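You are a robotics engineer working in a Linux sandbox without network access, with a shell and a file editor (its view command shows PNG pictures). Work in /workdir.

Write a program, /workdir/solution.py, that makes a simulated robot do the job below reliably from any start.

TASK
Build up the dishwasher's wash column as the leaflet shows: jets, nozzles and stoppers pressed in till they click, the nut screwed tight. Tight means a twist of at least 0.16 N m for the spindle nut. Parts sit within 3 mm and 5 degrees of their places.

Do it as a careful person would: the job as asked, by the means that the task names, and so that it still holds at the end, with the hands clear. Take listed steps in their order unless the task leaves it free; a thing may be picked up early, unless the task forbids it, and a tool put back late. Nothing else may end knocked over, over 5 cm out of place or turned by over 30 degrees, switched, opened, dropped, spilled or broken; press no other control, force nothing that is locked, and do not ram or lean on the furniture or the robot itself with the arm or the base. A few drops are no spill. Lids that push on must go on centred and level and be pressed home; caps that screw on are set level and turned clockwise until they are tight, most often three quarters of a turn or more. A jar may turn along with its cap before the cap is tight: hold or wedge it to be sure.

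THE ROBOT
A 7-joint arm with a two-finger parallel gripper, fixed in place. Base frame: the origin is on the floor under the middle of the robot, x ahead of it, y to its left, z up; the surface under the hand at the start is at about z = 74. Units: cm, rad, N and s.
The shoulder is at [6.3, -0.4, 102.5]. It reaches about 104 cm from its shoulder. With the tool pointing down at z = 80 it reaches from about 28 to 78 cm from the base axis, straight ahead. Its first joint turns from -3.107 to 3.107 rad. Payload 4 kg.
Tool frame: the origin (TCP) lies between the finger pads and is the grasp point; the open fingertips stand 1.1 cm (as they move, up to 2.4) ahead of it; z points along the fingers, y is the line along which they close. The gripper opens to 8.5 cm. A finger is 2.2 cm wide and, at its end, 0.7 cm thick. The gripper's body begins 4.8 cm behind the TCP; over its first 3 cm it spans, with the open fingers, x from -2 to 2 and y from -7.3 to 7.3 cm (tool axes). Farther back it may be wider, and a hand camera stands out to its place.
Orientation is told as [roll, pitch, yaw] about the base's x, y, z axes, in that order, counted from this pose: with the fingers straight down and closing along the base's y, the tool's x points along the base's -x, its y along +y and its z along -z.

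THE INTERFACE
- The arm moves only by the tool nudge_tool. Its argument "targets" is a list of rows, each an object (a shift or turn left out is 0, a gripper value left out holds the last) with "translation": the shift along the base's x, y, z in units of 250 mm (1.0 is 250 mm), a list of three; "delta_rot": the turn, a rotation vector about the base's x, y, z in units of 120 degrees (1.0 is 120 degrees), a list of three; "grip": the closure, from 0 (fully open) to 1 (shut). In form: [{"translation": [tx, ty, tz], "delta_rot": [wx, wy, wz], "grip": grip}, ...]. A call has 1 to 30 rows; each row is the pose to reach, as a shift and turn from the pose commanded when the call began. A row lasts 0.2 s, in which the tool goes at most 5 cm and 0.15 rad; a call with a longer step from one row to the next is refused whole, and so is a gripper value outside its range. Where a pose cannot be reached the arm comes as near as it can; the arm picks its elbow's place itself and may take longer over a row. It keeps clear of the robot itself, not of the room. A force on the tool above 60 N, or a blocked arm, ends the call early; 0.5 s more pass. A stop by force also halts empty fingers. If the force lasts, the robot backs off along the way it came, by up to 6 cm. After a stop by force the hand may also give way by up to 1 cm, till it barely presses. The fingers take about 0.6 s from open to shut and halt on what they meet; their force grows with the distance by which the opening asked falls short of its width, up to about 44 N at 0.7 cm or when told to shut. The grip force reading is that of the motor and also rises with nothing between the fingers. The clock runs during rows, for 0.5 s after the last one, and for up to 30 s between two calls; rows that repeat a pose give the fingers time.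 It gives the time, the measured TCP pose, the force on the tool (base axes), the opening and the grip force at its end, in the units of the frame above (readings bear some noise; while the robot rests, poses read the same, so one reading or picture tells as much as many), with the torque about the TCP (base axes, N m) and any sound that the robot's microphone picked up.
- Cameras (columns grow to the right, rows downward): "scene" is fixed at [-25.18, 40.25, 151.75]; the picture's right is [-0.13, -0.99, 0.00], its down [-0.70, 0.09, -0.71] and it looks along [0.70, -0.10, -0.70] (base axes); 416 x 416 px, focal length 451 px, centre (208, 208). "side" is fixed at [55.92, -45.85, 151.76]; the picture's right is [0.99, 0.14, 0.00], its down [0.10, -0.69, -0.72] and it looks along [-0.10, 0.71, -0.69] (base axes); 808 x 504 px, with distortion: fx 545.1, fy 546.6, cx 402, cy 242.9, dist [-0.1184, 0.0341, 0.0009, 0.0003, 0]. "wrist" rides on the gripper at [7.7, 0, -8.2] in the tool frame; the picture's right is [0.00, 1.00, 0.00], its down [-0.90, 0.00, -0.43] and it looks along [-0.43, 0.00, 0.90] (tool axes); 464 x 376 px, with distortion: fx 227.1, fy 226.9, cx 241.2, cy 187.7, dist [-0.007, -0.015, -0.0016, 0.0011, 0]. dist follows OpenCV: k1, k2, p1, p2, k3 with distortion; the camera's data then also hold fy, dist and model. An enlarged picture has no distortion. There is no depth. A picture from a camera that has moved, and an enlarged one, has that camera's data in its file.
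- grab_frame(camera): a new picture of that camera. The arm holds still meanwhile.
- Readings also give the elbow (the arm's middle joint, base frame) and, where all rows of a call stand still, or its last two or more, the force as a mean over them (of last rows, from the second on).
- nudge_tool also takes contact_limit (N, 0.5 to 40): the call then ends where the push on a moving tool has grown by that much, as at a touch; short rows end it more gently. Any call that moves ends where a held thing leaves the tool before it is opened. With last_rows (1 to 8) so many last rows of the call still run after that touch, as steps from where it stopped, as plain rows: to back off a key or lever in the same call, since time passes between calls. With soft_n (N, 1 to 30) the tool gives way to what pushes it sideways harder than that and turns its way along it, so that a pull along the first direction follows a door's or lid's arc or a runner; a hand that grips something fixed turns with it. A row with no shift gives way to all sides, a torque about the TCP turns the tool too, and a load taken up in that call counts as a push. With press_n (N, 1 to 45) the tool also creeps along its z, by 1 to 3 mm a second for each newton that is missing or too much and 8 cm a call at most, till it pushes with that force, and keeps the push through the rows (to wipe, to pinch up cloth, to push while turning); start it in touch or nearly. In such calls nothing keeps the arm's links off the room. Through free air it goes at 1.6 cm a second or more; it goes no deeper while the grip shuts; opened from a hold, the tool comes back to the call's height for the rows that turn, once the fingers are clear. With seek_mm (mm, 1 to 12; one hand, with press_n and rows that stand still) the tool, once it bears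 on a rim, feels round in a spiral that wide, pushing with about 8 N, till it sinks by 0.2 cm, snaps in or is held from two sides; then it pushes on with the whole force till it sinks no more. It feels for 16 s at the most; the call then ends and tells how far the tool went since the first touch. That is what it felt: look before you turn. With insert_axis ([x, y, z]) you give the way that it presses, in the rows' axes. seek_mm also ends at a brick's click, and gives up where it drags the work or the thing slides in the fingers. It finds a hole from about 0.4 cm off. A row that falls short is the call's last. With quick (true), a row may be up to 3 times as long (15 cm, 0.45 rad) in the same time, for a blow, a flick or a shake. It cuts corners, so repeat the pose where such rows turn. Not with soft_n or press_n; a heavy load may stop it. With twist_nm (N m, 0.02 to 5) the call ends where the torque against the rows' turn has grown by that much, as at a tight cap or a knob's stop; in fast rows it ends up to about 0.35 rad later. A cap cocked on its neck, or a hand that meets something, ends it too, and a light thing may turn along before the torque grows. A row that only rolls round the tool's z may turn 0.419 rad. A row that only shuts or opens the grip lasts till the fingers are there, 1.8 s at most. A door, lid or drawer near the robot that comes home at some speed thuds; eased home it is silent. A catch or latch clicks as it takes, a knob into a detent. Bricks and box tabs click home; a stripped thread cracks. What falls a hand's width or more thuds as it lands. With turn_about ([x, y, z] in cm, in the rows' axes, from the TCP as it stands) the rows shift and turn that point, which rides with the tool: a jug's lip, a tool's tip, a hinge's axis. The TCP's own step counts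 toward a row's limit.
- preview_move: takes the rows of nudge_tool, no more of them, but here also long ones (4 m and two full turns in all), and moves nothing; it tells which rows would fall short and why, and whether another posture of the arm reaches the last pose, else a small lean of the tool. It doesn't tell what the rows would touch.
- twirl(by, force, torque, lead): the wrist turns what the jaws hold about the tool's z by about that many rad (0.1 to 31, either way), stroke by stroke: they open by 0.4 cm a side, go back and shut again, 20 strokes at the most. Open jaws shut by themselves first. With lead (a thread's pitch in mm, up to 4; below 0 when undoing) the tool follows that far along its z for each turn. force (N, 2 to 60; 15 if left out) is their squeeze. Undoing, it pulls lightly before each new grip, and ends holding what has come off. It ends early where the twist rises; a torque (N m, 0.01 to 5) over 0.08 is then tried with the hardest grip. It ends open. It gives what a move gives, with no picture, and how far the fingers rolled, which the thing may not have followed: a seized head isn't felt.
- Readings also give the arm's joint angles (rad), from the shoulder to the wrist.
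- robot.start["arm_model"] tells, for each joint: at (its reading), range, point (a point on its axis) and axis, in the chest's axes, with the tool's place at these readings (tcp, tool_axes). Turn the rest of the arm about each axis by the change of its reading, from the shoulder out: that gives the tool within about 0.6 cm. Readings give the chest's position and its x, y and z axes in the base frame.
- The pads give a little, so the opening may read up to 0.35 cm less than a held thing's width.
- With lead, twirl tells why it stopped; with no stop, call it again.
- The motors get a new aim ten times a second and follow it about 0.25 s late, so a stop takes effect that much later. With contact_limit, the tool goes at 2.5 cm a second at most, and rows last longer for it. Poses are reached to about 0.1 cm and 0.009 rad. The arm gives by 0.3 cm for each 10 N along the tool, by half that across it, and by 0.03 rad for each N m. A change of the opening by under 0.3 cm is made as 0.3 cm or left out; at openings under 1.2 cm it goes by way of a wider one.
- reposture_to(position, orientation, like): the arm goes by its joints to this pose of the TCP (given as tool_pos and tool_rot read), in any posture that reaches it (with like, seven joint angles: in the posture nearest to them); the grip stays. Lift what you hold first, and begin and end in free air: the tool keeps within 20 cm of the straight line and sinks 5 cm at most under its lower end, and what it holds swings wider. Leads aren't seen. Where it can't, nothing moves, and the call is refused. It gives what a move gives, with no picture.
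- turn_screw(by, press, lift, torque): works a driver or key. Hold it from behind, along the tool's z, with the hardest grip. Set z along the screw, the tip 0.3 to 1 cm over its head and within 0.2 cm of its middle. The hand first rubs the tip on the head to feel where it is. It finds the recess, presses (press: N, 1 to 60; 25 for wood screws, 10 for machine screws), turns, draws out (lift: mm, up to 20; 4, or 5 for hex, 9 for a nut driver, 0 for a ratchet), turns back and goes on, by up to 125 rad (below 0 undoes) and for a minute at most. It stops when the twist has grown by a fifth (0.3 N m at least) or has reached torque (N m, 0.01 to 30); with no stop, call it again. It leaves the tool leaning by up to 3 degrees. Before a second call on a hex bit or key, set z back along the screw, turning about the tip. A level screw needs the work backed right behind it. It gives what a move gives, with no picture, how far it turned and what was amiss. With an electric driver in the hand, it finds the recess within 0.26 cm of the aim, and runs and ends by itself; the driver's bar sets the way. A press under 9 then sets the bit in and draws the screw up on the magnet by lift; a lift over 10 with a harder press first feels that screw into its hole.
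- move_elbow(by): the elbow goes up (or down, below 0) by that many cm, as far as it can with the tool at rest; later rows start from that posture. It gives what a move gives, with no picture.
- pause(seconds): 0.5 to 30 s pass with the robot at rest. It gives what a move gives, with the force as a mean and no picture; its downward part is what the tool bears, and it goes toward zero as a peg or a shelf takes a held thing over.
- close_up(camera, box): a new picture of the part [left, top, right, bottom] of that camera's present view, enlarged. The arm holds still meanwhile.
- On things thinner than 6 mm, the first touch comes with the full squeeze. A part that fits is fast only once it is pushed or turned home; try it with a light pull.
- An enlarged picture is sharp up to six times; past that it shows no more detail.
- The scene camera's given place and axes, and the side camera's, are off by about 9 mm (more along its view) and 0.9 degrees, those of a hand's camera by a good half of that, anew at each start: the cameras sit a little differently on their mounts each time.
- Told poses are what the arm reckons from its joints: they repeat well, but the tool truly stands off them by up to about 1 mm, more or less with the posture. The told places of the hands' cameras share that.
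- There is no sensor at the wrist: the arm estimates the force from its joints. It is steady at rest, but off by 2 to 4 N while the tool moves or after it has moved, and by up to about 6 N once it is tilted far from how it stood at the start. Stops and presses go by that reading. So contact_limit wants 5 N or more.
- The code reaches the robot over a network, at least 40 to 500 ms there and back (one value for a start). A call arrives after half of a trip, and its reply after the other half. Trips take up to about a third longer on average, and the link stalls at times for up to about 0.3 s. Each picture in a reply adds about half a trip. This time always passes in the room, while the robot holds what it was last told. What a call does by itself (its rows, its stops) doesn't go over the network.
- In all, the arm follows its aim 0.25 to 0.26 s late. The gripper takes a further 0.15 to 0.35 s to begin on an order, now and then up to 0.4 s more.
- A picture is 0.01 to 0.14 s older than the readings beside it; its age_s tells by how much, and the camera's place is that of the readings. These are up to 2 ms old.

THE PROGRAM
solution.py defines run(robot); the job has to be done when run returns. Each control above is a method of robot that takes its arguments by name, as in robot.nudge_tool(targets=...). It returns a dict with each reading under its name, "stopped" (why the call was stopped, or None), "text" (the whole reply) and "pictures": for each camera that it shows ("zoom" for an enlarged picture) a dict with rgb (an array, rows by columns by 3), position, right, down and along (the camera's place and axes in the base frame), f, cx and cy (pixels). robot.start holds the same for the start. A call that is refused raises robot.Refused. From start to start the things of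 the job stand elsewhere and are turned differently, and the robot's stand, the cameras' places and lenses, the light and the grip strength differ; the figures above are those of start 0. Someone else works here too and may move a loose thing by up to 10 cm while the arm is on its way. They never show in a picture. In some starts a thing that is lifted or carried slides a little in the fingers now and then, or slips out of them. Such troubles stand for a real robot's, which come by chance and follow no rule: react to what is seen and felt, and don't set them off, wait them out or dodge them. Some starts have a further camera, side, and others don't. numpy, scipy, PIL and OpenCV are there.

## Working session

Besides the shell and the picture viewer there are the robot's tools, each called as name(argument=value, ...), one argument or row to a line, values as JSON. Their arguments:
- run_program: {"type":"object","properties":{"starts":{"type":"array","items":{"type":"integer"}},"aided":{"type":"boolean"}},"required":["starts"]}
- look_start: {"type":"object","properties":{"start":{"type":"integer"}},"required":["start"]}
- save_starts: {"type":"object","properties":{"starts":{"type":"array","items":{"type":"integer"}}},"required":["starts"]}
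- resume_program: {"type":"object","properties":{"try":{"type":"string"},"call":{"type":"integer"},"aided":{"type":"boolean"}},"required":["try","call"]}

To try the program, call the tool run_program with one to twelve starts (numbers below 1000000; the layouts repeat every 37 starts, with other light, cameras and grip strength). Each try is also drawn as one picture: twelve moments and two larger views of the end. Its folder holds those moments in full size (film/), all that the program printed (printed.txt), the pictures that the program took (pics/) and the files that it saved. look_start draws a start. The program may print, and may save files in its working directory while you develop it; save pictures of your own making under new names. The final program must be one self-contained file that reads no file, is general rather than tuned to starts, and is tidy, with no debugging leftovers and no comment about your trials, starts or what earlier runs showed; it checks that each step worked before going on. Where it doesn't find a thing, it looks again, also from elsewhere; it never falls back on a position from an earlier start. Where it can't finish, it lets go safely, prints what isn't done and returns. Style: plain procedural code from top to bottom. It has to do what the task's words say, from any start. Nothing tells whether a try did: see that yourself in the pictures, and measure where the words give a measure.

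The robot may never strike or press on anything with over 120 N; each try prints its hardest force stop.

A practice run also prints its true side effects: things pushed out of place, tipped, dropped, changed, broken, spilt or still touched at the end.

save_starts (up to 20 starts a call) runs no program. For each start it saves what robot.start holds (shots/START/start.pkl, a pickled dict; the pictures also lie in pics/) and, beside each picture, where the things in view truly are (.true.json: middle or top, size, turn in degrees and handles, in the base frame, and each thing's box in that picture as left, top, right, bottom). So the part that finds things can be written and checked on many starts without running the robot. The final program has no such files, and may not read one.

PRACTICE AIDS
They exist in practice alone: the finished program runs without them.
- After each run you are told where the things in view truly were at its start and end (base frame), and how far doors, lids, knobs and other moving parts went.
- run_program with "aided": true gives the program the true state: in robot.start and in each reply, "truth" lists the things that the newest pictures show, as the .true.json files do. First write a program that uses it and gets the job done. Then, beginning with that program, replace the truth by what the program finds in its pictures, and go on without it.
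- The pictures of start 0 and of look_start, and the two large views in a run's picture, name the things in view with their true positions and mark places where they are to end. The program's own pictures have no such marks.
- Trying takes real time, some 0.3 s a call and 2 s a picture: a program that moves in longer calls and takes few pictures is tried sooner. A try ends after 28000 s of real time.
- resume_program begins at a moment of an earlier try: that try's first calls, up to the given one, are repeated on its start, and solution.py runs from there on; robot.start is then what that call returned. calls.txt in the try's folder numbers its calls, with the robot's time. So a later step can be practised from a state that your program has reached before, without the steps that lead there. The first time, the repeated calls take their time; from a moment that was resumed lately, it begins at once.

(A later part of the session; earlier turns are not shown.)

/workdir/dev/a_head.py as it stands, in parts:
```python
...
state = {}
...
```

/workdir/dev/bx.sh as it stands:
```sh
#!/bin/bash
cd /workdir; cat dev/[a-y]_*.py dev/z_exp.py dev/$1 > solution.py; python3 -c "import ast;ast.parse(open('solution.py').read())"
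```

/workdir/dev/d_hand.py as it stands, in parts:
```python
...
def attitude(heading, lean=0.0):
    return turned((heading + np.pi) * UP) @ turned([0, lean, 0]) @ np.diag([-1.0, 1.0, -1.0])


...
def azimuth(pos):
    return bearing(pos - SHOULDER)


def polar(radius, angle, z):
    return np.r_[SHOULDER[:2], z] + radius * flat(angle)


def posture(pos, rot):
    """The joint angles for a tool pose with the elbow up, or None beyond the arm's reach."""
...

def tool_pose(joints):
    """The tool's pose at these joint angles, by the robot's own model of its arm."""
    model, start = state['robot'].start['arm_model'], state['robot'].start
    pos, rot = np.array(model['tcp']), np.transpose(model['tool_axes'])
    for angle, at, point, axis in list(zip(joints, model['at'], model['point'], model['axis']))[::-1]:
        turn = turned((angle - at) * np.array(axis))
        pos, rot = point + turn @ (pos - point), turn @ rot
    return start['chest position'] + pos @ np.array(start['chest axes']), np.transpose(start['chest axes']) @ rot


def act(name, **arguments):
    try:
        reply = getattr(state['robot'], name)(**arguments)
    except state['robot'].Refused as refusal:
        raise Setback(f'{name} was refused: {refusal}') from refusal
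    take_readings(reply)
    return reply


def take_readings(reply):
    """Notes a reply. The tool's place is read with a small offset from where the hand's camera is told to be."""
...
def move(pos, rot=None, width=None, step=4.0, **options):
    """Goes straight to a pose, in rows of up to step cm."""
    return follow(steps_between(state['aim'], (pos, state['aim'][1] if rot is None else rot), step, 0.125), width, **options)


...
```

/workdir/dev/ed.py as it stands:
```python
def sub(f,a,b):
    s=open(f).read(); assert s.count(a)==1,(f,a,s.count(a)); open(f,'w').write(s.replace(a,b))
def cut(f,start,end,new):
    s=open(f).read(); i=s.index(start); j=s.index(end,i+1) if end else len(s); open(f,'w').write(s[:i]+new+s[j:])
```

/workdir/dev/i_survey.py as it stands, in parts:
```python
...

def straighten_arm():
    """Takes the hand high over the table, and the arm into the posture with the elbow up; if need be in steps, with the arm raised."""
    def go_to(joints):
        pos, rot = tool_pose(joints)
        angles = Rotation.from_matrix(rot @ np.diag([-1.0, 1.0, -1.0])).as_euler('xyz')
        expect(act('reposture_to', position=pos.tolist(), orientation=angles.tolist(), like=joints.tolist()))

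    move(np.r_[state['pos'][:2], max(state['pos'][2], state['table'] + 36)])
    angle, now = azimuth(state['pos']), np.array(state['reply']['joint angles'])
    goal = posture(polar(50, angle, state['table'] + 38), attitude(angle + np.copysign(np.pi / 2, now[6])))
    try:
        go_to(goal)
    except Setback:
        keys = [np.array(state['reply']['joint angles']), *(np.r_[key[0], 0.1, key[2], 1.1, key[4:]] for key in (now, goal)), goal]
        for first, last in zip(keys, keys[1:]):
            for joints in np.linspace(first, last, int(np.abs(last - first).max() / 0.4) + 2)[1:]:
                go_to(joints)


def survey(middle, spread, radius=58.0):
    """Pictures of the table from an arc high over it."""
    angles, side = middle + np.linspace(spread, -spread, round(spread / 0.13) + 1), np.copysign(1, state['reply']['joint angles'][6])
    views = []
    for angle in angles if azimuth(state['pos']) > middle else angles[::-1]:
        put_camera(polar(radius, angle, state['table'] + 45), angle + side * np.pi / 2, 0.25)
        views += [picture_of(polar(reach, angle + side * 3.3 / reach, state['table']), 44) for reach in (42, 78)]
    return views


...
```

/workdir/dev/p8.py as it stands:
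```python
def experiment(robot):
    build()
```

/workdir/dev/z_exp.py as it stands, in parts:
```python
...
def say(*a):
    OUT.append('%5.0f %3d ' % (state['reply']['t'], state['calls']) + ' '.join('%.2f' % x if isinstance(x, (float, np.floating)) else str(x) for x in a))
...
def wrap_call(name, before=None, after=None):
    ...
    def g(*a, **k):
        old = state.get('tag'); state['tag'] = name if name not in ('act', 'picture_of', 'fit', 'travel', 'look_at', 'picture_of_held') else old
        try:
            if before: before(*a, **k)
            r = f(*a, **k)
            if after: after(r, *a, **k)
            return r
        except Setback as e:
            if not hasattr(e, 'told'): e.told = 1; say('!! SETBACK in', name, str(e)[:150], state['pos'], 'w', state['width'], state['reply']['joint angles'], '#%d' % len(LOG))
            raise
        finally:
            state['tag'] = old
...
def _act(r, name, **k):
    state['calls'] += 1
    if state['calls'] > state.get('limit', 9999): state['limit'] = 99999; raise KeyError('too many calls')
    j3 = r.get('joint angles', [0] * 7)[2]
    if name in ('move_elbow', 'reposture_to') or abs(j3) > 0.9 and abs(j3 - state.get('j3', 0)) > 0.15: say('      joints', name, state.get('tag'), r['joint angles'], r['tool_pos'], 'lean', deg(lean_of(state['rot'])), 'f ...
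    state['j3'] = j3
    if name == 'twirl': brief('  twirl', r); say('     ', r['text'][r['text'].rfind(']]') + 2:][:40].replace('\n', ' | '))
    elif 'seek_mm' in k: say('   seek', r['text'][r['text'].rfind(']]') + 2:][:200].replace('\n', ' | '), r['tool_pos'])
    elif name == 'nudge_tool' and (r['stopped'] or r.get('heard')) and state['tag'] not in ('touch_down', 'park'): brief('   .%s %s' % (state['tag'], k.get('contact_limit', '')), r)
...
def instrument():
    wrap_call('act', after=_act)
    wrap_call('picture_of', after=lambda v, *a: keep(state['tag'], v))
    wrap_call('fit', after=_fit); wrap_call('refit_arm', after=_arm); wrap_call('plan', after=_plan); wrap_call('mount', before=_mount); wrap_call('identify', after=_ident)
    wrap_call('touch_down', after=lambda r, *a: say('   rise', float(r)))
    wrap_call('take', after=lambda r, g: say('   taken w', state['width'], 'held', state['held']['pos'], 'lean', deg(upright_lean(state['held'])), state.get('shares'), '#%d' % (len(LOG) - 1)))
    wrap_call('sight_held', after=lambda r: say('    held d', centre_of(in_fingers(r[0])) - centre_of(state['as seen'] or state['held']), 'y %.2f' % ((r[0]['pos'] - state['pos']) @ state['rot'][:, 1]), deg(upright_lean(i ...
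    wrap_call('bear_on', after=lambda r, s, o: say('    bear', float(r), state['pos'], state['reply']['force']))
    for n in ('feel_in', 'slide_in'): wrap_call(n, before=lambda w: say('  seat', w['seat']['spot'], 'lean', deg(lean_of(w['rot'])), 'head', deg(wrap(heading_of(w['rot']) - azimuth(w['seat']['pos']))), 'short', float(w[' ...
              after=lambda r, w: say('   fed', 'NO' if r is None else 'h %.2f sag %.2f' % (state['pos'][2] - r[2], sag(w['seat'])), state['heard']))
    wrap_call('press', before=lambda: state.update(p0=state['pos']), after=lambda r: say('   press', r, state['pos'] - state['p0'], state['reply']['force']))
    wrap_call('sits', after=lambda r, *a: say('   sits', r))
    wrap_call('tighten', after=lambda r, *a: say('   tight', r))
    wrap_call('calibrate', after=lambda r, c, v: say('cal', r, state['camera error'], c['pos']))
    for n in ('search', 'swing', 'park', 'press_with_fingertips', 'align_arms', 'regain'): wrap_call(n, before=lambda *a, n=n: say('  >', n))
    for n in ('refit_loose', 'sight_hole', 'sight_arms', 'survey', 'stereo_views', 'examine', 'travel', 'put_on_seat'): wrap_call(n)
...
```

resume_program(
  try="027_start8",
  call=366,
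)

```text
start 8: the program ran to its end; ended at 545 s after 6 calls; force stops 0; side effects: arm stopper4 is still touched; picture: runs/028_start8/film.png
truly, at the start (base frame, cm): wash column middle [42.7, 30.8, 81.1], turned 145.0 degrees; filter cup middle [41.7, 56.6, 76.1], turned -45.0 degrees; filter cup middle [66.6, 29.9, 76.1], turned -78.0 degrees; drain bung middle [71.6, 21.1, 76.2], turned 149.0 degrees; slip ring middle [26.6, 41.7, 74.8], turned -115.0 degrees; slip ring middle [51.6, 14.2, 74.8], turned -45.0 degrees; spacer bush middle [33.2, 48.1, 75.2], turned -45.0 degrees; wash arm middle [24.4, 58.3, 76.5], turned 45.0 degrees; rinse arm middle [69.6, 13.1, 76.2], turned 45.0 degrees; wash jet middle [8.0, 45.9, 74.8], turned -65.0 degrees; wash jet middle [21.2, 40.0, 75.2], turned 59.0 degrees; wash jet middle [22.3, 64.8, 75.1], turned 136.0 degrees; wash jet middle [17.3, 64.9, 74.8], turned -12.0 degrees; arm stopper middle [30.2, 59.2, 75.4], turned 48.0 degrees; arm stopper middle [37.1, 65.1, 75.4], turned 141.0 degrees; rinse nozzle middle [63.9, 12.2, 75.1], turned 154.0 degrees
truly, at the end (base frame, cm): wash column middle [42.7, 30.8, 81.1], turned 145.0 degrees; filter cup middle [36.9, 33.5, 76.5], turned 82.0 degrees; filter cup middle [47.0, 26.2, 76.5], turned -16.0 degrees; drain bung middle [45.5, 34.7, 76.6], turned -62.0 degrees; slip ring middle [26.6, 41.7, 74.8], turned -115.0 degrees; slip ring middle [42.7, 30.9, 79.4], turned -26.0 degrees; spacer bush middle [33.2, 48.1, 75.2], turned -45.0 degrees; wash arm middle [42.7, 30.9, 81.1], turned -36.0 degrees; rinse arm middle [69.6, 13.1, 76.2], turned 45.0 degrees; wash jet middle [8.0, 45.9, 74.8], turned -65.0 degrees; wash jet middle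 [21.2, 40.0, 75.2], turned 59.0 degrees; wash jet middle [22.3, 64.8, 75.1], turned 136.0 degrees; wash jet middle [17.3, 64.9, 74.8], turned -12.0 degrees; arm stopper middle [11.0, 43.1, 121.9], turned -152.0 degrees; arm stopper middle [54.4, 22.3, 81.6], turned 75.0 degrees; rinse nozzle middle [63.7, 12.6, 75.1], turned 114.0 degrees
  544 350 ENDED Setback('reposture_to was refused: it found no way there; nothing moved')
```

```bash
cd /workdir/runs; cat 028_start8/out.txt | cut -c1-250
```

```text
  540   0 ['stopped', 'text', 't', 'tool_pos', 'tool_rot', 'force', 'ft_torque', 'width', 'grip_force', 'joint angles', 'elbow', "joints allow a turn about the tool's z of", 'chest position', 'chest axes', 'pictures', 'arm_model']
  542 349       joints pause mount [2.503, 0.639, 1.449, 2.117, -2.721, -0.602, 1.587] [32.2, 32.76, 102.08] lean 54 from -0.19
  544 350       joints nudge_tool mount [2.58, 0.56, 1.119, 1.129, -2.705, -1.723, 1.648] [10.1, 43.18, 123.82] lean 53 from 1.45
  544 350 !! SETBACK in act reposture_to was refused: it found no way there; nothing moved [ 10.02  43.17 123.82] w 1.95 [2.58, 0.56, 1.119, 1.129, -2.705, -1.723, 1.648] #1
  544 350 !! SETBACK in act reposture_to was refused: it found no way there; nothing moved [ 10.02  43.17 123.82] w 1.95 [2.58, 0.56, 1.119, 1.129, -2.705, -1.723, 1.648] #1
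  544 350 ENDED Setback('reposture_to was refused: it found no way there; nothing moved')
```

```bash
cd /workdir/dev; cat > p18.py <<'E'
def go_to(joints):
    pos, rot = tool_pose(joints)
    angles = Rotation.from_matrix(rot @ np.diag([-1.0, 1.0, -1.0])).as_euler('xyz')
    try:
        r = state['robot'].reposture_to(position=pos.tolist(), orientation=angles.tolist(), like=joints.tolist()); take_readings(r)
        say('ok', joints, pos, angles, '->', r['joint angles'], r['tool_pos'], r['tool_rot'])
    except state['robot'].Refused as e:
        say('refused', joints, pos, angles, e)
def experiment(robot):
    act('pause', seconds=0.5)
    move(np.r_[state['pos'][:2], 110])
    now = np.array(state['reply']['joint angles']); say(now, state['reply']['tool_pos'], state['reply']['tool_rot'], tool_pose(now)[0])
    go_to(now)
    angle = azimuth(state['pos'])
    goal = posture(polar(50, angle, state['table'] + 38), attitude(angle + np.copysign(np.pi / 2, now[6])))
    keys = [now, *(np.r_[key[0], 0.1, key[2], 1.1, key[4:]] for key in (now, goal)), goal]
    for first, last in zip(keys, keys[1:]):
        for joints in np.linspace(first, last, int(np.abs(last - first).max() / 0.4) + 2)[1:]:
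            go_to(joints)
E
./bx.sh p18.py
```

```text
(no output)
```

resume_program(
  try="027_start8",
  call=366,
)

```text
start 8: the program ran to its end; ended at 545 s after 15 calls; force stops 0; side effects: arm stopper4 is still touched; picture: runs/029_start8/film.png
truly, at the start (base frame, cm): wash column middle [42.7, 30.8, 81.1], turned 145.0 degrees; filter cup middle [41.7, 56.6, 76.1], turned -45.0 degrees; filter cup middle [66.6, 29.9, 76.1], turned -78.0 degrees; drain bung middle [71.6, 21.1, 76.2], turned 149.0 degrees; slip ring middle [26.6, 41.7, 74.8], turned -115.0 degrees; slip ring middle [51.6, 14.2, 74.8], turned -45.0 degrees; spacer bush middle [33.2, 48.1, 75.2], turned -45.0 degrees; wash arm middle [24.4, 58.3, 76.5], turned 45.0 degrees; rinse arm middle [69.6, 13.1, 76.2], turned 45.0 degrees; wash jet middle [8.0, 45.9, 74.8], turned -65.0 degrees; wash jet middle [21.2, 40.0, 75.2], turned 59.0 degrees; wash jet middle [22.3, 64.8, 75.1], turned 136.0 degrees; wash jet middle [17.3, 64.9, 74.8], turned -12.0 degrees; arm stopper middle [30.2, 59.2, 75.4], turned 48.0 degrees; arm stopper middle [37.1, 65.1, 75.4], turned 141.0 degrees; rinse nozzle middle [63.9, 12.2, 75.1], turned 154.0 degrees
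truly, at the end (base frame, cm): wash column middle [42.7, 30.8, 81.1], turned 145.0 degrees; filter cup middle [36.9, 33.5, 76.5], turned 82.0 degrees; filter cup middle [47.0, 26.2, 76.5], turned -16.0 degrees; drain bung middle [45.5, 34.7, 76.6], turned -62.0 degrees; slip ring middle [26.6, 41.7, 74.8], turned -115.0 degrees; slip ring middle [42.7, 30.9, 79.4], turned -26.0 degrees; spacer bush middle [33.2, 48.1, 75.2], turned -45.0 degrees; wash arm middle [42.7, 30.9, 81.1], turned -36.0 degrees; rinse arm middle [69.6, 13.1, 76.2], turned 45.0 degrees; wash jet middle [8.0, 45.9, 74.8], turned -65.0 degrees; wash jet middle [21.2, 40.0, 75.2], turned 59.0 degrees; wash jet middle [22.3, 64.8, 75.1], turned 136.0 degrees; wash jet middle [17.3, 64.9, 74.8], turned -12.0 degrees; arm stopper middle [33.1, 32.7, 108.2], turned -152.0 degrees; arm stopper middle [54.4, 22.3, 81.6], turned 75.0 degrees; rinse nozzle middle [63.7, 12.6, 75.1], turned 114.0 degrees
```

```bash
cd /workdir/runs; grep -v "  joints" 029_start8/out.txt | cut -c1-250
```

```text
  543   2 [ 2.63  0.66  1.74  1.96 -2.96 -0.77  1.98] [32.17, 32.86, 110.04] [-0.002, 0.928, 3.105] [ 32.14  32.89 110.06]
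  543   2 refused [ 2.63  0.66  1.74  1.96 -2.96 -0.77  1.98] [ 32.14  32.89 110.06] [-0.    0.93  3.11] it found no way there; nothing moved
  543   2 refused [ 2.63  0.47  1.74  1.68 -2.96 -0.77  1.98] [ 33.94  42.82 121.4 ] [-0.45  0.89  2.91] it found no way there; nothing moved
  543   2 refused [ 2.63  0.29  1.74  1.39 -2.96 -0.77  1.98] [ 36.55  47.54 135.69] [-0.88  0.8   2.69] it found no way there; nothing moved
  543   2 refused [ 2.63  0.1   1.74  1.1  -2.96 -0.77  1.98] [ 40.94  46.   150.96] [-1.24  0.65  2.5 ] it found no way there; nothing moved
  543   2 refused [ 2.41  0.1   1.53  1.1  -2.59 -0.47  1.93] [ 43.91  45.79 160.83] [-1.71  0.94  2.11] it found no way there; nothing moved
  543   2 refused [ 2.19  0.1   1.31  1.1  -2.22 -0.16  1.88] [ 40.98  48.2  168.44] [-2.48  1.12  1.5 ] it found no way there; nothing moved
  543   2 refused [ 1.98  0.1   1.09  1.1  -1.85  0.14  1.83] [ 34.66  52.79 170.44] [2.86 1.11 0.76] it found no way there; nothing moved
  543   2 refused [ 1.76  0.1   0.87  1.1  -1.48  0.44  1.78] [ 28.26  57.35 165.57] [2.1  0.96 0.26] it found no way there; nothing moved
  543   2 refused [ 1.55  0.1   0.65  1.1  -1.11  0.75  1.72] [ 24.56  59.01 155.12] [ 1.52  0.77 -0.06] it found no way there; nothing moved
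  543   2 refused [ 1.33  0.1   0.44  1.1  -0.74  1.05  1.67] [ 24.76  55.56 142.48] [ 1.03  0.55 -0.29] it found no way there; nothing moved
  543   2 refused [ 1.11  0.1   0.22  1.1  -0.37  1.36  1.62] [ 28.05  46.43 131.72] [ 0.62  0.29 -0.49] it found no way there; nothing moved
  543   2 refused [ 0.9   0.1   0.    1.1  -0.    1.66  1.57] [ 32.11  33.01 126.02] [ 0.28 -0.   -0.67] it found no way there; nothing moved
  543   2 refused [ 0.9   0.46  0.    1.02 -0.    1.66  1.57] [ 37.05  39.21 112.02] [-0.   -0.   -0.67] it found no way there; nothing moved
  543   2 DONE
```

```bash
cd /workdir/dev; grep -h "joints reposture" ../runs/027*/out.txt | cut -c1-200; cat > p18.py <<'E'
def go_to(joints):
    pos, rot = tool_pose(joints)
    angles = Rotation.from_matrix(rot @ np.diag([-1.0, 1.0, -1.0])).as_euler('xyz')
    try:
        r = state['robot'].reposture_to(position=pos.tolist(), orientation=angles.tolist(), like=joints.tolist()); take_readings(r)
        say('ok', joints, pos, angles, '->', r['joint angles'], r['tool_pos'], r['tool_rot'])
        return True
    except state['robot'].Refused as e:
        say('refused', joints, pos, angles, e)
def experiment(robot):
    act('pause', seconds=0.5)
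    move(np.r_[state['pos'][:2], 110])
    now = np.array(state['reply']['joint angles']); say(now, state['reply']['tool_pos'], state['reply']['tool_rot'], tool_pose(now)[0])
    angle = azimuth(state['pos'])
    goal = posture(polar(50, angle, state['table'] + 38), attitude(angle + np.copysign(np.pi / 2, now[6])))
    for i in range(30):
        now = np.array(state['reply']['joint angles'])
        step = goal - now
        pos, rot = tool_pose(now + step * min(1, 0.35 / np.abs(step).max()))
        pos[2] = max(pos[2], 108)
        r = move(pos, rot)
        say(np.array(r['joint angles']), state['pos'], pos, r['stopped'])
        if abs(r['joint angles'][2]) > 0.45:
            r = act('move_elbow', by=10); say('   elbow', np.array(r['joint angles']))
        if go_to(goal): break
E
./bx.sh p18.py
```

```text
    5   4       joints reposture_to None [0.201, 0.459, 0.003, 1.023, -0.002, 1.658, 1.573] [54.98, 10.06, 112.0] lean 0 from -1.17
    6   4       joints reposture_to None [-0.312, 0.461, 0.047, 1.021, -0.021, 1.662, -1.555] [53.21, -16.45, 112.02] lean 0 from 0.42
    5   4       joints reposture_to None [0.279, 0.463, -0.026, 1.021, 0.012, 1.662, 1.567] [53.81, 14.55, 111.98] lean -0 from -1.25
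    6   4       joints reposture_to None [-0.019, 0.463, -0.023, 1.021, 0.01, 1.66, 1.567] [56.01, -0.23, 112.0] lean 0 from -0.94
```

resume_program(
  try="027_start8",
  call=366,
)

```text
start 8: the program ran to its end; ended at 600 s after 92 calls; force stops 0; side effects: arm stopper4 is still touched; picture: runs/030_start8/film.png
truly, at the start (base frame, cm): wash column middle [42.7, 30.8, 81.1], turned 145.0 degrees; filter cup middle [41.7, 56.6, 76.1], turned -45.0 degrees; filter cup middle [66.6, 29.9, 76.1], turned -78.0 degrees; drain bung middle [71.6, 21.1, 76.2], turned 149.0 degrees; slip ring middle [26.6, 41.7, 74.8], turned -115.0 degrees; slip ring middle [51.6, 14.2, 74.8], turned -45.0 degrees; spacer bush middle [33.2, 48.1, 75.2], turned -45.0 degrees; wash arm middle [24.4, 58.3, 76.5], turned 45.0 degrees; rinse arm middle [69.6, 13.1, 76.2], turned 45.0 degrees; wash jet middle [8.0, 45.9, 74.8], turned -65.0 degrees; wash jet middle [21.2, 40.0, 75.2], turned 59.0 degrees; wash jet middle [22.3, 64.8, 75.1], turned 136.0 degrees; wash jet middle [17.3, 64.9, 74.8], turned -12.0 degrees; arm stopper middle [30.2, 59.2, 75.4], turned 48.0 degrees; arm stopper middle [37.1, 65.1, 75.4], turned 141.0 degrees; rinse nozzle middle [63.9, 12.2, 75.1], turned 154.0 degrees
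truly, at the end (base frame, cm): wash column middle [42.7, 30.8, 81.1], turned 145.0 degrees; filter cup middle [36.9, 33.5, 76.5], turned 82.0 degrees; filter cup middle [47.0, 26.2, 76.5], turned -16.0 degrees; drain bung middle [45.5, 34.7, 76.6], turned -62.0 degrees; slip ring middle [26.6, 41.7, 74.8], turned -115.0 degrees; slip ring middle [42.7, 30.9, 79.4], turned -26.0 degrees; spacer bush middle [33.2, 48.1, 75.2], turned -45.0 degrees; wash arm middle [42.7, 30.9, 81.1], turned -36.0 degrees; rinse arm middle [69.6, 13.1, 76.2], turned 45.0 degrees; wash jet middle [8.0, 45.9, 74.8], turned -65.0 degrees; wash jet middle [21.2, 40.0, 75.2], turned 59.0 degrees; wash jet middle [22.3, 64.8, 75.1], turned 136.0 degrees; wash jet middle [17.3, 64.9, 74.8], turned -12.0 degrees; arm stopper middle [40.3, 58.9, 118.0], turned -117.0 degrees; arm stopper middle [54.4, 22.3, 81.6], turned 75.0 degrees; rinse nozzle middle [63.7, 12.6, 75.1], turned 114.0 degrees
```

```bash
cd /workdir/runs; grep -v "  joints" 030_start8/out.txt | cut -c1-250
```

```text
  543   2 [ 2.63  0.66  1.75  1.97 -2.95 -0.77  1.97] [32.17, 32.84, 110.08] [-0.009, 0.934, 3.102] [ 32.14  32.85 110.07]
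  545   3 [ 2.43  0.64  1.55  1.85 -2.65 -0.48  1.97] [ 38.21  44.16 116.26] [ 38.19  44.16 116.2 ] None
  546   4    elbow [ 2.43  0.65  1.55  1.85 -2.65 -0.47  1.97]
  546   4 refused [ 0.9   0.46  0.    1.02 -0.    1.66  1.57] [ 37.06  39.2  112.02] [-0.   -0.   -0.67] it found no way there; nothing moved
  547   5 [ 2.24  0.68  1.43  1.74 -2.68 -0.16  2.26] [ 39.29  56.23 119.06] [ 39.26  56.24 119.09] None
  548   6    elbow [ 2.24  0.67  1.43  1.74 -2.68 -0.16  2.26]
  548   6 refused [ 0.9   0.46  0.    1.02 -0.    1.66  1.57] [ 37.06  39.2  112.02] [-0.   -0.   -0.67] it found no way there; nothing moved
  549   7 [ 2.22  0.67  1.4   1.73 -2.64 -0.09  2.27] [ 38.98  58.2  119.3 ] [ 37.81  65.17 119.89] None
  550   8    elbow [ 2.22  0.67  1.4   1.73 -2.64 -0.09  2.27]
  550   8 refused [ 0.9   0.46  0.    1.02 -0.    1.66  1.57] [ 37.06  39.2  112.02] [-0.   -0.   -0.67] it found no way there; nothing moved
  551   9 [ 2.22  0.67  1.4   1.73 -2.63 -0.09  2.27] [ 38.88  58.31 119.29] [ 36.93  66.62 119.57] None
  552  10    elbow [ 2.22  0.67  1.4   1.73 -2.63 -0.09  2.27]
  552  10 refused [ 0.9   0.46  0.    1.02 -0.    1.66  1.57] [ 37.06  39.2  112.02] [-0.   -0.   -0.67] it found no way there; nothing moved
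  553  11 [ 2.22  0.67  1.4   1.73 -2.63 -0.09  2.27] [ 38.88  58.31 119.29] [ 36.73  66.74 119.65] None
  554  12    elbow [ 2.22  0.67  1.4   1.73 -2.63 -0.09  2.27]
  554  12 refused [ 0.9   0.46  0.    1.02 -0.    1.66  1.57] [ 37.06  39.2  112.02] [-0.   -0.   -0.67] it found no way there; nothing moved
  554  13 [ 2.22  0.67  1.4   1.73 -2.63 -0.09  2.27] [ 38.88  58.31 119.3 ] [ 36.73  66.74 119.65] None
  555  14    elbow [ 2.22  0.67  1.4   1.73 -2.63 -0.09  2.27]
  555  14 refused [ 0.9   0.46  0.    1.02 -0.    1.66  1.57] [ 37.06  39.2  112.02] [-0.   -0.   -0.67] it found no way there; nothing moved
  556  15 [ 2.22  0.67  1.4   1.73 -2.63 -0.09  2.27] [ 38.88  58.31 119.29] [ 36.73  66.74 119.65] None
  557  16    elbow [ 2.22  0.67  1.4   1.73 -2.63 -0.09  2.27]
  557  16 refused [ 0.9   0.46  0.    1.02 -0.    1.66  1.57] [ 37.06  39.2  112.02] [-0.   -0.   -0.67] it found no way there; nothing moved
  558  17 [ 2.22  0.67  1.4   1.73 -2.63 -0.09  2.27] [ 38.88  58.31 119.3 ] [ 36.73  66.74 119.65] None
  559  18    elbow [ 2.22  0.67  1.4   1.73 -2.63 -0.09  2.27]
  559  18 refused [ 0.9   0.46  0.    1.02 -0.    1.66  1.57] [ 37.06  39.2  112.02] [-0.   -0.   -0.67] it found no way there; nothing moved
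  560  19 [ 2.22  0.67  1.4   1.73 -2.63 -0.09  2.27] [ 38.88  58.31 119.29] [ 36.73  66.74 119.65] None
  561  20    elbow [ 2.22  0.67  1.4   1.73 -2.63 -0.09  2.27]
  561  20 refused [ 0.9   0.46  0.    1.02 -0.    1.66  1.57] [ 37.06  39.2  112.02] [-0.   -0.   -0.67] it found no way there; nothing moved
  562  21 [ 2.22  0.67  1.4   1.73 -2.63 -0.09  2.27] [ 38.88  58.31 119.3 ] [ 36.73  66.74 119.65] None
  563  22    elbow [ 2.22  0.67  1.4   1.73 -2.63 -0.09  2.27]
  563  22 refused [ 0.9   0.46  0.    1.02 -0.    1.66  1.57] [ 37.06  39.2  112.02] [-0.   -0.   -0.67] it found no way there; nothing moved
  564  23 [ 2.22  0.67  1.4   1.73 -2.63 -0.09  2.27] [ 38.88  58.31 119.29] [ 36.73  66.74 119.65] None
  565  24    elbow [ 2.22  0.67  1.4   1.73 -2.63 -0.09  2.27]
  565  24 refused [ 0.9   0.46  0.    1.02 -0.    1.66  1.57] [ 37.06  39.2  112.02] [-0.   -0.   -0.67] it found no way there; nothing moved
  566  25 [ 2.22  0.67  1.4   1.73 -2.63 -0.09  2.27] [ 38.88  58.31 119.3 ] [ 36.73  66.74 119.65] None
  566  26    elbow [ 2.22  0.67  1.4   1.73 -2.63 -0.09  2.27]
  566  26 refused [ 0.9   0.46  0.    1.02 -0.    1.66  1.57] [ 37.06  39.2  112.02] [-0.   -0.   -0.67] it found no way there; nothing moved
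  567  27 [ 2.22  0.67  1.4   1.73 -2.63 -0.09  2.27] [ 38.88  58.31 119.29] [ 36.73  66.74 119.65] None
  568  28    elbow [ 2.22  0.67  1.4   1.73 -2.63 -0.09  2.27]
  568  28 refused [ 0.9   0.46  0.    1.02 -0.    1.66  1.57] [ 37.06  39.2  112.02] [-0.   -0.   -0.67] it found no way there; nothing moved
  569  29 [ 2.22  0.67  1.4   1.73 -2.63 -0.09  2.27] [ 38.88  58.31 119.29] [ 36.73  66.74 119.65] None
  570  30    elbow [ 2.22  0.67  1.4   1.73 -2.63 -0.09  2.27]
  570  30 refused [ 0.9   0.46  0.    1.02 -0.    1.66  1.57] [ 37.06  39.2  112.02] [-0.   -0.   -0.67] it found no way there; nothing moved
  571  31 [ 2.22  0.67  1.4   1.73 -2.63 -0.09  2.27] [ 38.88  58.31 119.3 ] [ 36.73  66.74 119.65] None
  572  32    elbow [ 2.22  0.67  1.4   1.73 -2.63 -0.09  2.27]
  572  32 refused [ 0.9   0.46  0.    1.02 -0.    1.66  1.57] [ 37.06  39.2  112.02] [-0.   -0.   -0.67] it found no way there; nothing moved
  573  33 [ 2.22  0.67  1.4   1.73 -2.63 -0.09  2.27] [ 38.88  58.31 119.29] [ 36.73  66.74 119.65] None
  574  34    elbow [ 2.22  0.67  1.4   1.73 -2.63 -0.09  2.27]
  574  34 refused [ 0.9   0.46  0.    1.02 -0.    1.66  1.57] [ 37.06  39.2  112.02] [-0.   -0.   -0.67] it found no way there; nothing moved
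  575  35 [ 2.22  0.67  1.4   1.73 -2.63 -0.09  2.27] [ 38.88  58.31 119.3 ] [ 36.73  66.74 119.65] None
  576  36    elbow [ 2.22  0.67  1.4   1.73 -2.63 -0.09  2.27]
  576  36 refused [ 0.9   0.46  0.    1.02 -0.    1.66  1.57] [ 37.06  39.2  112.02] [-0.   -0.   -0.67] it found no way there; nothing moved
  577  37 [ 2.22  0.67  1.4   1.73 -2.63 -0.09  2.27] [ 38.88  58.31 119.29] [ 36.73  66.74 119.65] None
  578  38    elbow [ 2.22  0.67  1.4   1.73 -2.63 -0.09  2.27]
  578  38 refused [ 0.9   0.46  0.    1.02 -0.    1.66  1.57] [ 37.06  39.2  112.02] [-0.   -0.   -0.67] it found no way there; nothing moved
  578  39 [ 2.22  0.67  1.4   1.73 -2.63 -0.09  2.27] [ 38.88  58.31 119.29] [ 36.73  66.74 119.65] None
  579  40    elbow [ 2.22  0.67  1.4   1.73 -2.63 -0.09  2.27]
  579  40 refused [ 0.9   0.46  0.    1.02 -0.    1.66  1.57] [ 37.06  39.2  112.02] [-0.   -0.   -0.67] it found no way there; nothing moved
  580  41 [ 2.22  0.67  1.4   1.73 -2.63 -0.09  2.27] [ 38.88  58.31 119.29] [ 36.73  66.74 119.65] None
  581  42    elbow [ 2.22  0.67  1.4   1.73 -2.63 -0.09  2.27]
  581  42 refused [ 0.9   0.46  0.    1.02 -0.    1.66  1.57] [ 37.06  39.2  112.02] [-0.   -0.   -0.67] it found no way there; nothing moved
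  582  43 [ 2.22  0.67  1.4   1.73 -2.63 -0.09  2.27] [ 38.88  58.31 119.29] [ 36.73  66.74 119.65] None
  583  44    elbow [ 2.22  0.67  1.4   1.73 -2.63 -0.09  2.27]
  583  44 refused [ 0.9   0.46  0.    1.02 -0.    1.66  1.57] [ 37.06  39.2  112.02] [-0.   -0.   -0.67] it found no way there; nothing moved
  584  45 [ 2.22  0.67  1.4   1.73 -2.63 -0.09  2.27] [ 38.88  58.31 119.3 ] [ 36.73  66.74 119.65] None
  585  46    elbow [ 2.22  0.67  1.4   1.73 -2.63 -0.09  2.27]
  585  46 refused [ 0.9   0.46  0.    1.02 -0.    1.66  1.57] [ 37.06  39.2  112.02] [-0.   -0.   -0.67] it found no way there; nothing moved
  586  47 [ 2.22  0.67  1.4   1.73 -2.63 -0.09  2.27] [ 38.88  58.31 119.29] [ 36.73  66.74 119.65] None
  587  48    elbow [ 2.22  0.67  1.4   1.73 -2.63 -0.09  2.27]
  587  48 refused [ 0.9   0.46  0.    1.02 -0.    1.66  1.57] [ 37.06  39.2  112.02] [-0.   -0.   -0.67] it found no way there; nothing moved
  588  49 [ 2.22  0.67  1.4   1.73 -2.63 -0.09  2.27] [ 38.88  58.31 119.3 ] [ 36.73  66.74 119.65] None
  588  50    elbow [ 2.22  0.67  1.4   1.73 -2.63 -0.09  2.27]
  588  50 refused [ 0.9   0.46  0.    1.02 -0.    1.66  1.57] [ 37.06  39.2  112.02] [-0.   -0.   -0.67] it found no way there; nothing moved
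  589  51 [ 2.22  0.67  1.4   1.73 -2.63 -0.09  2.27] [ 38.88  58.31 119.29] [ 36.73  66.74 119.65] None
  590  52    elbow [ 2.22  0.67  1.4   1.73 -2.63 -0.09  2.27]
  590  52 refused [ 0.9   0.46  0.    1.02 -0.    1.66  1.57] [ 37.06  39.2  112.02] [-0.   -0.   -0.67] it found no way there; nothing moved
  591  53 [ 2.22  0.67  1.4   1.73 -2.63 -0.09  2.27] [ 38.88  58.31 119.29] [ 36.73  66.74 119.65] None
  592  54    elbow [ 2.22  0.67  1.4   1.73 -2.63 -0.09  2.27]
  592  54 refused [ 0.9   0.46  0.    1.02 -0.    1.66  1.57] [ 37.06  39.2  112.02] [-0.   -0.   -0.67] it found no way there; nothing moved
  593  55 [ 2.22  0.67  1.4   1.73 -2.63 -0.09  2.27] [ 38.88  58.31 119.29] [ 36.73  66.74 119.65] None
  594  56    elbow [ 2.22  0.67  1.4   1.73 -2.63 -0.09  2.27]
  594  56 refused [ 0.9   0.46  0.    1.02 -0.    1.66  1.57] [ 37.06  39.2  112.02] [-0.   -0.   -0.67] it found no way there; nothing moved
  595  57 [ 2.22  0.67  1.4   1.73 -2.63 -0.09  2.27] [ 38.88  58.31 119.29] [ 36.73  66.74 119.65] None
  596  58    elbow [ 2.22  0.67  1.4   1.73 -2.63 -0.09  2.27]
  596  58 refused [ 0.9   0.46  0.    1.02 -0.    1.66  1.57] [ 37.06  39.2  112.02] [-0.   -0.   -0.67] it found no way there; nothing moved
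  597  59 [ 2.22  0.67  1.4   1.73 -2.63 -0.09  2.27] [ 38.88  58.31 119.29] [ 36.73  66.74 119.65] None
  598  60    elbow [ 2.22  0.67  1.4   1.73 -2.63 -0.09  2.27]
  598  60 refused [ 0.9   0.46  0.    1.02 -0.    1.66  1.57] [ 37.06  39.2  112.02] [-0.   -0.   -0.67] it found no way there; nothing moved
  598  61 [ 2.22  0.67  1.4   1.73 -2.63 -0.09  2.27] [ 38.88  58.31 119.29] [ 36.73  66.74 119.65] None
  599  62    elbow [ 2.22  0.67  1.4   1.73 -2.63 -0.09  2.27]
  599  62 refused [ 0.9   0.46  0.    1.02 -0.    1.66  1.57] [ 37.06  39.2  112.02] [-0.   -0.   -0.67] it found no way there; nothing moved
  599  62 DONE
```

```bash
cd /workdir/dev; python3 - <<'E'
from ed import *
cut('d_hand.py','def tool_pose(','def act(','')
old=open('../bak/i_survey.py').read()
i=old.index('def straighten_arm():'); j=old.index('def survey(')
cut('i_survey.py','def straighten_arm():','def survey(',old[i:j])
sub('z_exp.py',"    wrap_call('sits',","    wrap_call('way_to', after=lambda r, *a: r[1] > 1.05 and say('      PATH strain', float(r[1]), state['tag0']))\n    wrap_call('sits',")
sub('z_exp.py',"old = state.get('tag'); state['tag'] =","old = state['tag0'] = state.get('tag'); state['tag'] =")
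sub('z_exp.py',"if name in ('move_elbow', 'reposture_to') or abs(j3) > 0.9 and abs(j3 - state.get('j3', 0)) > 0.15:","if name == 'reposture_to' or 'joint angles' in r and (r['joint angles'][5] < 0.3 or abs(r['joint angles'][1]) > 1.85 or abs(j3) > 1.6):")
E
cd ../runs; grep -B3 -A12 "not where it was" 027_start5/out.txt | cut -c1-170 | head -30;  grep -B3 -A10 "not where it was" 027_start4/out.txt | cut -c1-170 | head -30; grep -B3 -A10 "not where it was" 027_start8/out.txt | cut -c1-170 | head -30; grep -B4 -A5 "stopped in row 7" 027_start8/out.txt | cut -c1-170
```

```text
  258 179   > search
  258 179   plan cup seat [70.84 21.3  76.1 ] tilt 0 lean 0 0 head 57 w 4.30 5.70 cost 0.18 0.04 short 0.16 
  263 182     fit refit_loose cup share 0.14 d [-0.53  0.85 -0.11] turn [ 0. -0.  0.] #81
  263 182 !! SETBACK in take the cup is not where it was [70.82 21.25 82.11] w 5.76 [0.293, 1.124, -0.079, 0.696, 0.072, 1.326, 0.967] #82
  263 182   > regain
  265 183   > search
  270 189   identify cup [69.35 16.47 75.99] share 0.78 [69.4  16.08 76.22] [-0.  0.  1.] #84
  270 189   plan cup seat [69.4  16.08 76.1 ] tilt 0 lean 0 -0 head 31 w 4.30 5.70 cost 0.12 0.04 short 0.16 
  274 191     fit refit_loose cup share 0.75 d [-0.1  -0.05  0.06] turn [-0.  1. -0.] #85
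  283 198     held d [ 0.02  0.   -0.03] y 0.00 0 [0.69, 0.66] #86
  285 199    taken w 4.21 held [-0.07  0.    4.26] lean 1 [0.65, 0.69, 0.66] #86
  285 199   seat [ 6.2  1.2 -2.2] lean 1 head -30 short 0.15
  290 203     held d [ 0.01  0.   -0.01] y 0.00 -0 [0.73, 0.65] #87
  295 206    fed h 0.22 sag 0.00 
  298 210     fit sits cup share 0.55 d [-0.    0.01 -0.13] turn [-1. -1.  0.] #88
  298 210    sits True
  217 159   > search
  217 159   plan bung seat [69.21 29.66 76.18] tilt 1 lean -10 -10 head -115 w 2.60 4.00 cost 0.48 0.19 short 0.06 
  221 161     fit refit_loose bung share 0.06 d [-1.05  1.09  0.04] turn [-0.  0.  0.] #74
  221 161 !! SETBACK in take the bung is not where it was [69.24 29.28 82.49] w 4.05 [0.4, 1.098, 0.119, 0.75, -0.279, 1.25, -1.84] #75
  221 161   > regain
  222 162   > search
  228 168   identify bung [66.55 31.63 76.97] share 0.89 [66.66 31.46 76.31] [ 0.01 -0.01  1.  ] #77
  228 168   plan bung seat [66.66 31.46 76.18] tilt 1 lean 10 9 head 63 w 2.60 4.00 cost 0.45 0.14 short 0.05 
  235 170       joints move_elbow take [0.286, 1.068, -0.316, 0.864, 0.122, 1.157, 1.093] [66.69, 31.17, 82.55] lean 10 from -0.70
  235 171     fit refit_loose bung share 0.80 d [ 0.02 -0.05  0.03] turn [ 0. -0. -0.] #78
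  245 179     held d [-0.21  0.    0.06] y -0.00 2 [0.25, 0.53] #79
  246 180    taken w 2.44 held [-0.22  0.    2.36] lean 11 [0.25, 0.53] #79
  246 180   seat [ 0.  -4.7  0. ] lean 11 head -60 short 0.15
  252 184     held d [ 0.    0.   -0.02] y -0.00 0 [0.56, 0.58] #80
  276 206   > search
  276 206   plan cup seat [66.51 29.96 76.17] tilt 0 lean 0 0 head -41 w 4.30 5.70 cost 0.15 0.06 short 0.16 
  282 208     fit refit_loose cup share 0.08 d [-0.38 -0.48 -0.  ] turn [-0. -0. -0.] #85
  282 208 !! SETBACK in take the cup is not where it was [66.49 29.94 82.18] w 5.71 [0.508, 1.098, 0.166, 0.747, -0.157, 1.309, -0.651] #86
  282 208   > regain
  283 209   > search
  288 215   identify cup [63.41 28.7  76.51] share 0.28 [62.17 28.02 74.37] [-0.7  -0.71  0.05] #88
  300 221       joints move_elbow examine [0.871, 0.85, 0.206, 1.464, 0.567, 0.698, -1.602] [60.66, 30.81, 82.94] lean 32 from 0.64
  300 222   identify cup [72.61 25.3  76.06] share 0.80 [72.55 25.42 76.24] [ 0.   -0.01  1.  ] #91
  300 222   plan cup seat [72.55 25.42 76.18] tilt 0 lean 10 10 head 24 w 4.30 5.70 cost 0.33 0.09 short 0.16 
  306 224       joints move_elbow take [0.288, 1.061, -0.12, 0.848, 0.035, 1.079, 0.433] [72.43, 25.41, 82.37] lean 10 from -0.63
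  306 225     fit refit_loose cup share 0.77 d [-0.02 -0.11  0.12] turn [-1.  1.  0.] #92
  312 230     held d [ 0.06  0.   -0.1 ] y 0.00 0 [0.77, 0.76] #93
  313 231    taken w 4.29 held [-0.64  0.    4.39] lean 11 [0.7, 0.77, 0.76] #93
   26  32       joints move_elbow stereo_views [0.611, 0.166, 0.602, 1.876, -0.337, 0.398, 0.311] [61.71, 5.59, 107.78] lean 43 from 0.60
   49  55       joints move_elbow calibrate [0.988, 0.517, 0.403, 1.386, -0.206, 1.281, -2.072] [42.88, 34.09, 98.8] lean 0 from 0.77
   60  64       joints move_elbow calibrate [0.37, 0.552, -0.469, 1.365, 0.25, 1.286, 2.051] [45.95, 30.41, 98.8] lean 0 from -0.59
   71  70    .calibrate 5 p [39.6, 39.22, 79.45] F [-1.8, -1.1, 0.6] w 0.00 27.10 stop stopped in row 23: the force on the tool changed b 
   74  72    .calibrate 5 p [39.62, 39.24, 79.44] F [-1.6, 0.1, 0.2] w 0.00 28.20 stop stopped in row 7: the force on the tool changed by 
   76  74 cal True [-0.49 -0.09  0.66 -0.   -0.   -0.  ] [42.61 30.9  77.06]
  104  84       joints move_elbow examine [0.721, 0.496, -0.199, 1.958, -0.323, 0.702, 1.758] [24.88, 36.54, 86.06] lean 17 from -0.62
  105  87   identify jet [21.21 39.9  75.16] share 0.93 [21.06 40.1  75.3 ] [ 0.85 -0.52 -0.01] #40
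  109  91   identify jet [ 7.61 45.9  75.16] share 0.95 [ 7.85 45.99 75.05] [-0.98 -0.21  0.01] #42
  114  95   identify jet [17.01 65.1  75.16] share 0.93 [17.14 65.01 75.03] [-0.98  0.21  0.  ] #44
--
  195 155 MOUNT bung
  195 155   > search
  195 155   plan bung seat [71.48 21.16 76.27] tilt 1 lean -5 -5 head 132 w 2.60 4.00 cost 0.34 0.41 short 0.42 
  199 158     fit refit_loose bung share 0.85 d [ 0.09 -0.05  0.08] turn [ 0. -0.  0.] #74
  202 160    .take 8 p [71.71, 21.28, 80.14] F [-1.1, -0.1, 1.5] w 4.09 0.40 stop stopped in row 7: the force on the tool changed by 
  202 160 !! SETBACK in take stopped in row 7: the force on the tool changed by as much as was asked; the commanded pose now lies on the row's line, as far along as the t
  202 160   > regain
  204 161   > search
  204 161   plan bung seat [71.61 21.09 76.27] tilt 1 lean -10 -10 head -123 w 2.60 4.00 cost 0.47 0.29 short 0.06 
  216 164       joints move_elbow take [0.374, 1.063, 0.374, 0.864, -0.517, 1.21, -1.848] [71.74, 21.09, 82.57] lean -10 from 0.78
  216 165     fit refit_loose bung share 0.67 d [-0.13  0.09  0.13] turn [ 0.  0. -0.] #75
  222 171     held d [-0.25  0.    0.13] y 0.02 6 [0.54, 0.63] #76
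  224 172    taken w 2.48 held [0.43 0.   2.48] lean -5 [0.54, 0.63] #76
  224 172   seat [ 0.  -4.7  0. ] lean -5 head 3 short 0.94
  230 176     held d [-0.    0.   -0.01] y 0.02 0 [0.58, 0.58] #77
  236 180    .feel_in 7 p [45.24, 34.54, 81.64] F [-0.9, -0.7, 0.9] w 2.48 36.70 stop stopped in row 7: the force on the tool changed by 
  247 181    seek  | stopped in row 2: it sank and bears again, or is held from two sides; the commanded pose is now the measured one [45.11, 34.16, 80.02]
  247 181    fed h 0.45 sag 0.00 
  250 185     fit sits bung share 0.95 d [ 0.1  -0.05  0.1 ] turn [0. 0. 0.] #78
  250 185    sits True
  250 185 MOUNT cup
--
  360 254     held d [ 0.12  0.   -0.2 ] y -0.01 -0 [0.98, 0.98] #98
  362 255    taken w 3.07 held [0.01 0.   2.35] lean -0 [0.83, 0.98, 0.98] #98
  362 255   seat [0. 0. 2.] lean -0 head 5 short 2.60
  365 258     held d [-0.  0.  0.] y -0.01 0 [0.91, 0.91] #99
  370 262    .feel_in 7 p [42.68, 30.97, 90.64] F [-0.1, -1.5, 0.8] w 3.07 36.70 stop stopped in row 7: the force on the tool changed by 
  375 263    seek  | stopped in row 2: it sank and bears again, or is held from two sides; the commanded pose is now the measured one [42.54, 30.82, 89.21]
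  395 264    seek  [42.59, 30.82, 83.53]
  395 264    fed h 2.12 sag 0.00 
  399 268     fit sits ring share 0.75 d [-0.    0.    0.13] turn [ 0.  0. -0.] #100
  399 268    sits True
```

```bash
cd /workdir/dev; grep -l crack ../runs/02[67]*/out.txt; grep -h "twirl" ../runs/027_start13/out.txt | cut -c1-200; ./bx.sh p8.py
```

```text
 1463 897   twirl p [51.17, 25.81, 90.47] F [0.7, 1.2, -0.7] w 4.75 0.10 stop  
 1499 900   twirl p [51.27, 25.85, 90.35] F [-1.0, 1.6, -1.1] w 4.75 0.00 stop  
 1536 904   twirl p [51.22, 25.8, 90.17] F [-0.3, 1.7, -1.3] w 4.75 0.10 stop  
 1570 906   twirl p [51.25, 25.8, 90.06] F [-1.0, 0.3, -1.7] w 4.75 0.10 stop  
 1604 908   twirl p [51.24, 25.8, 90.01] F [-2.4, 1.3, -1.7] w 4.75 0.10 stop  
 1640 910   twirl p [51.25, 25.84, 89.95] F [-0.5, -0.6, -1.5] w 4.75 0.10 stop  
 1664 913   twirl p [51.19, 25.79, 90.0] F [-1.1, 1.2, -2.0] w 4.75 0.00 stop the twist at the wrist rose to the torque asked fo 
 1679 915   twirl p [51.2, 25.79, 90.01] F [-0.7, 0.2, -2.8] w 4.75 0.00 stop the twist at the wrist rose to the torque asked fo 
```

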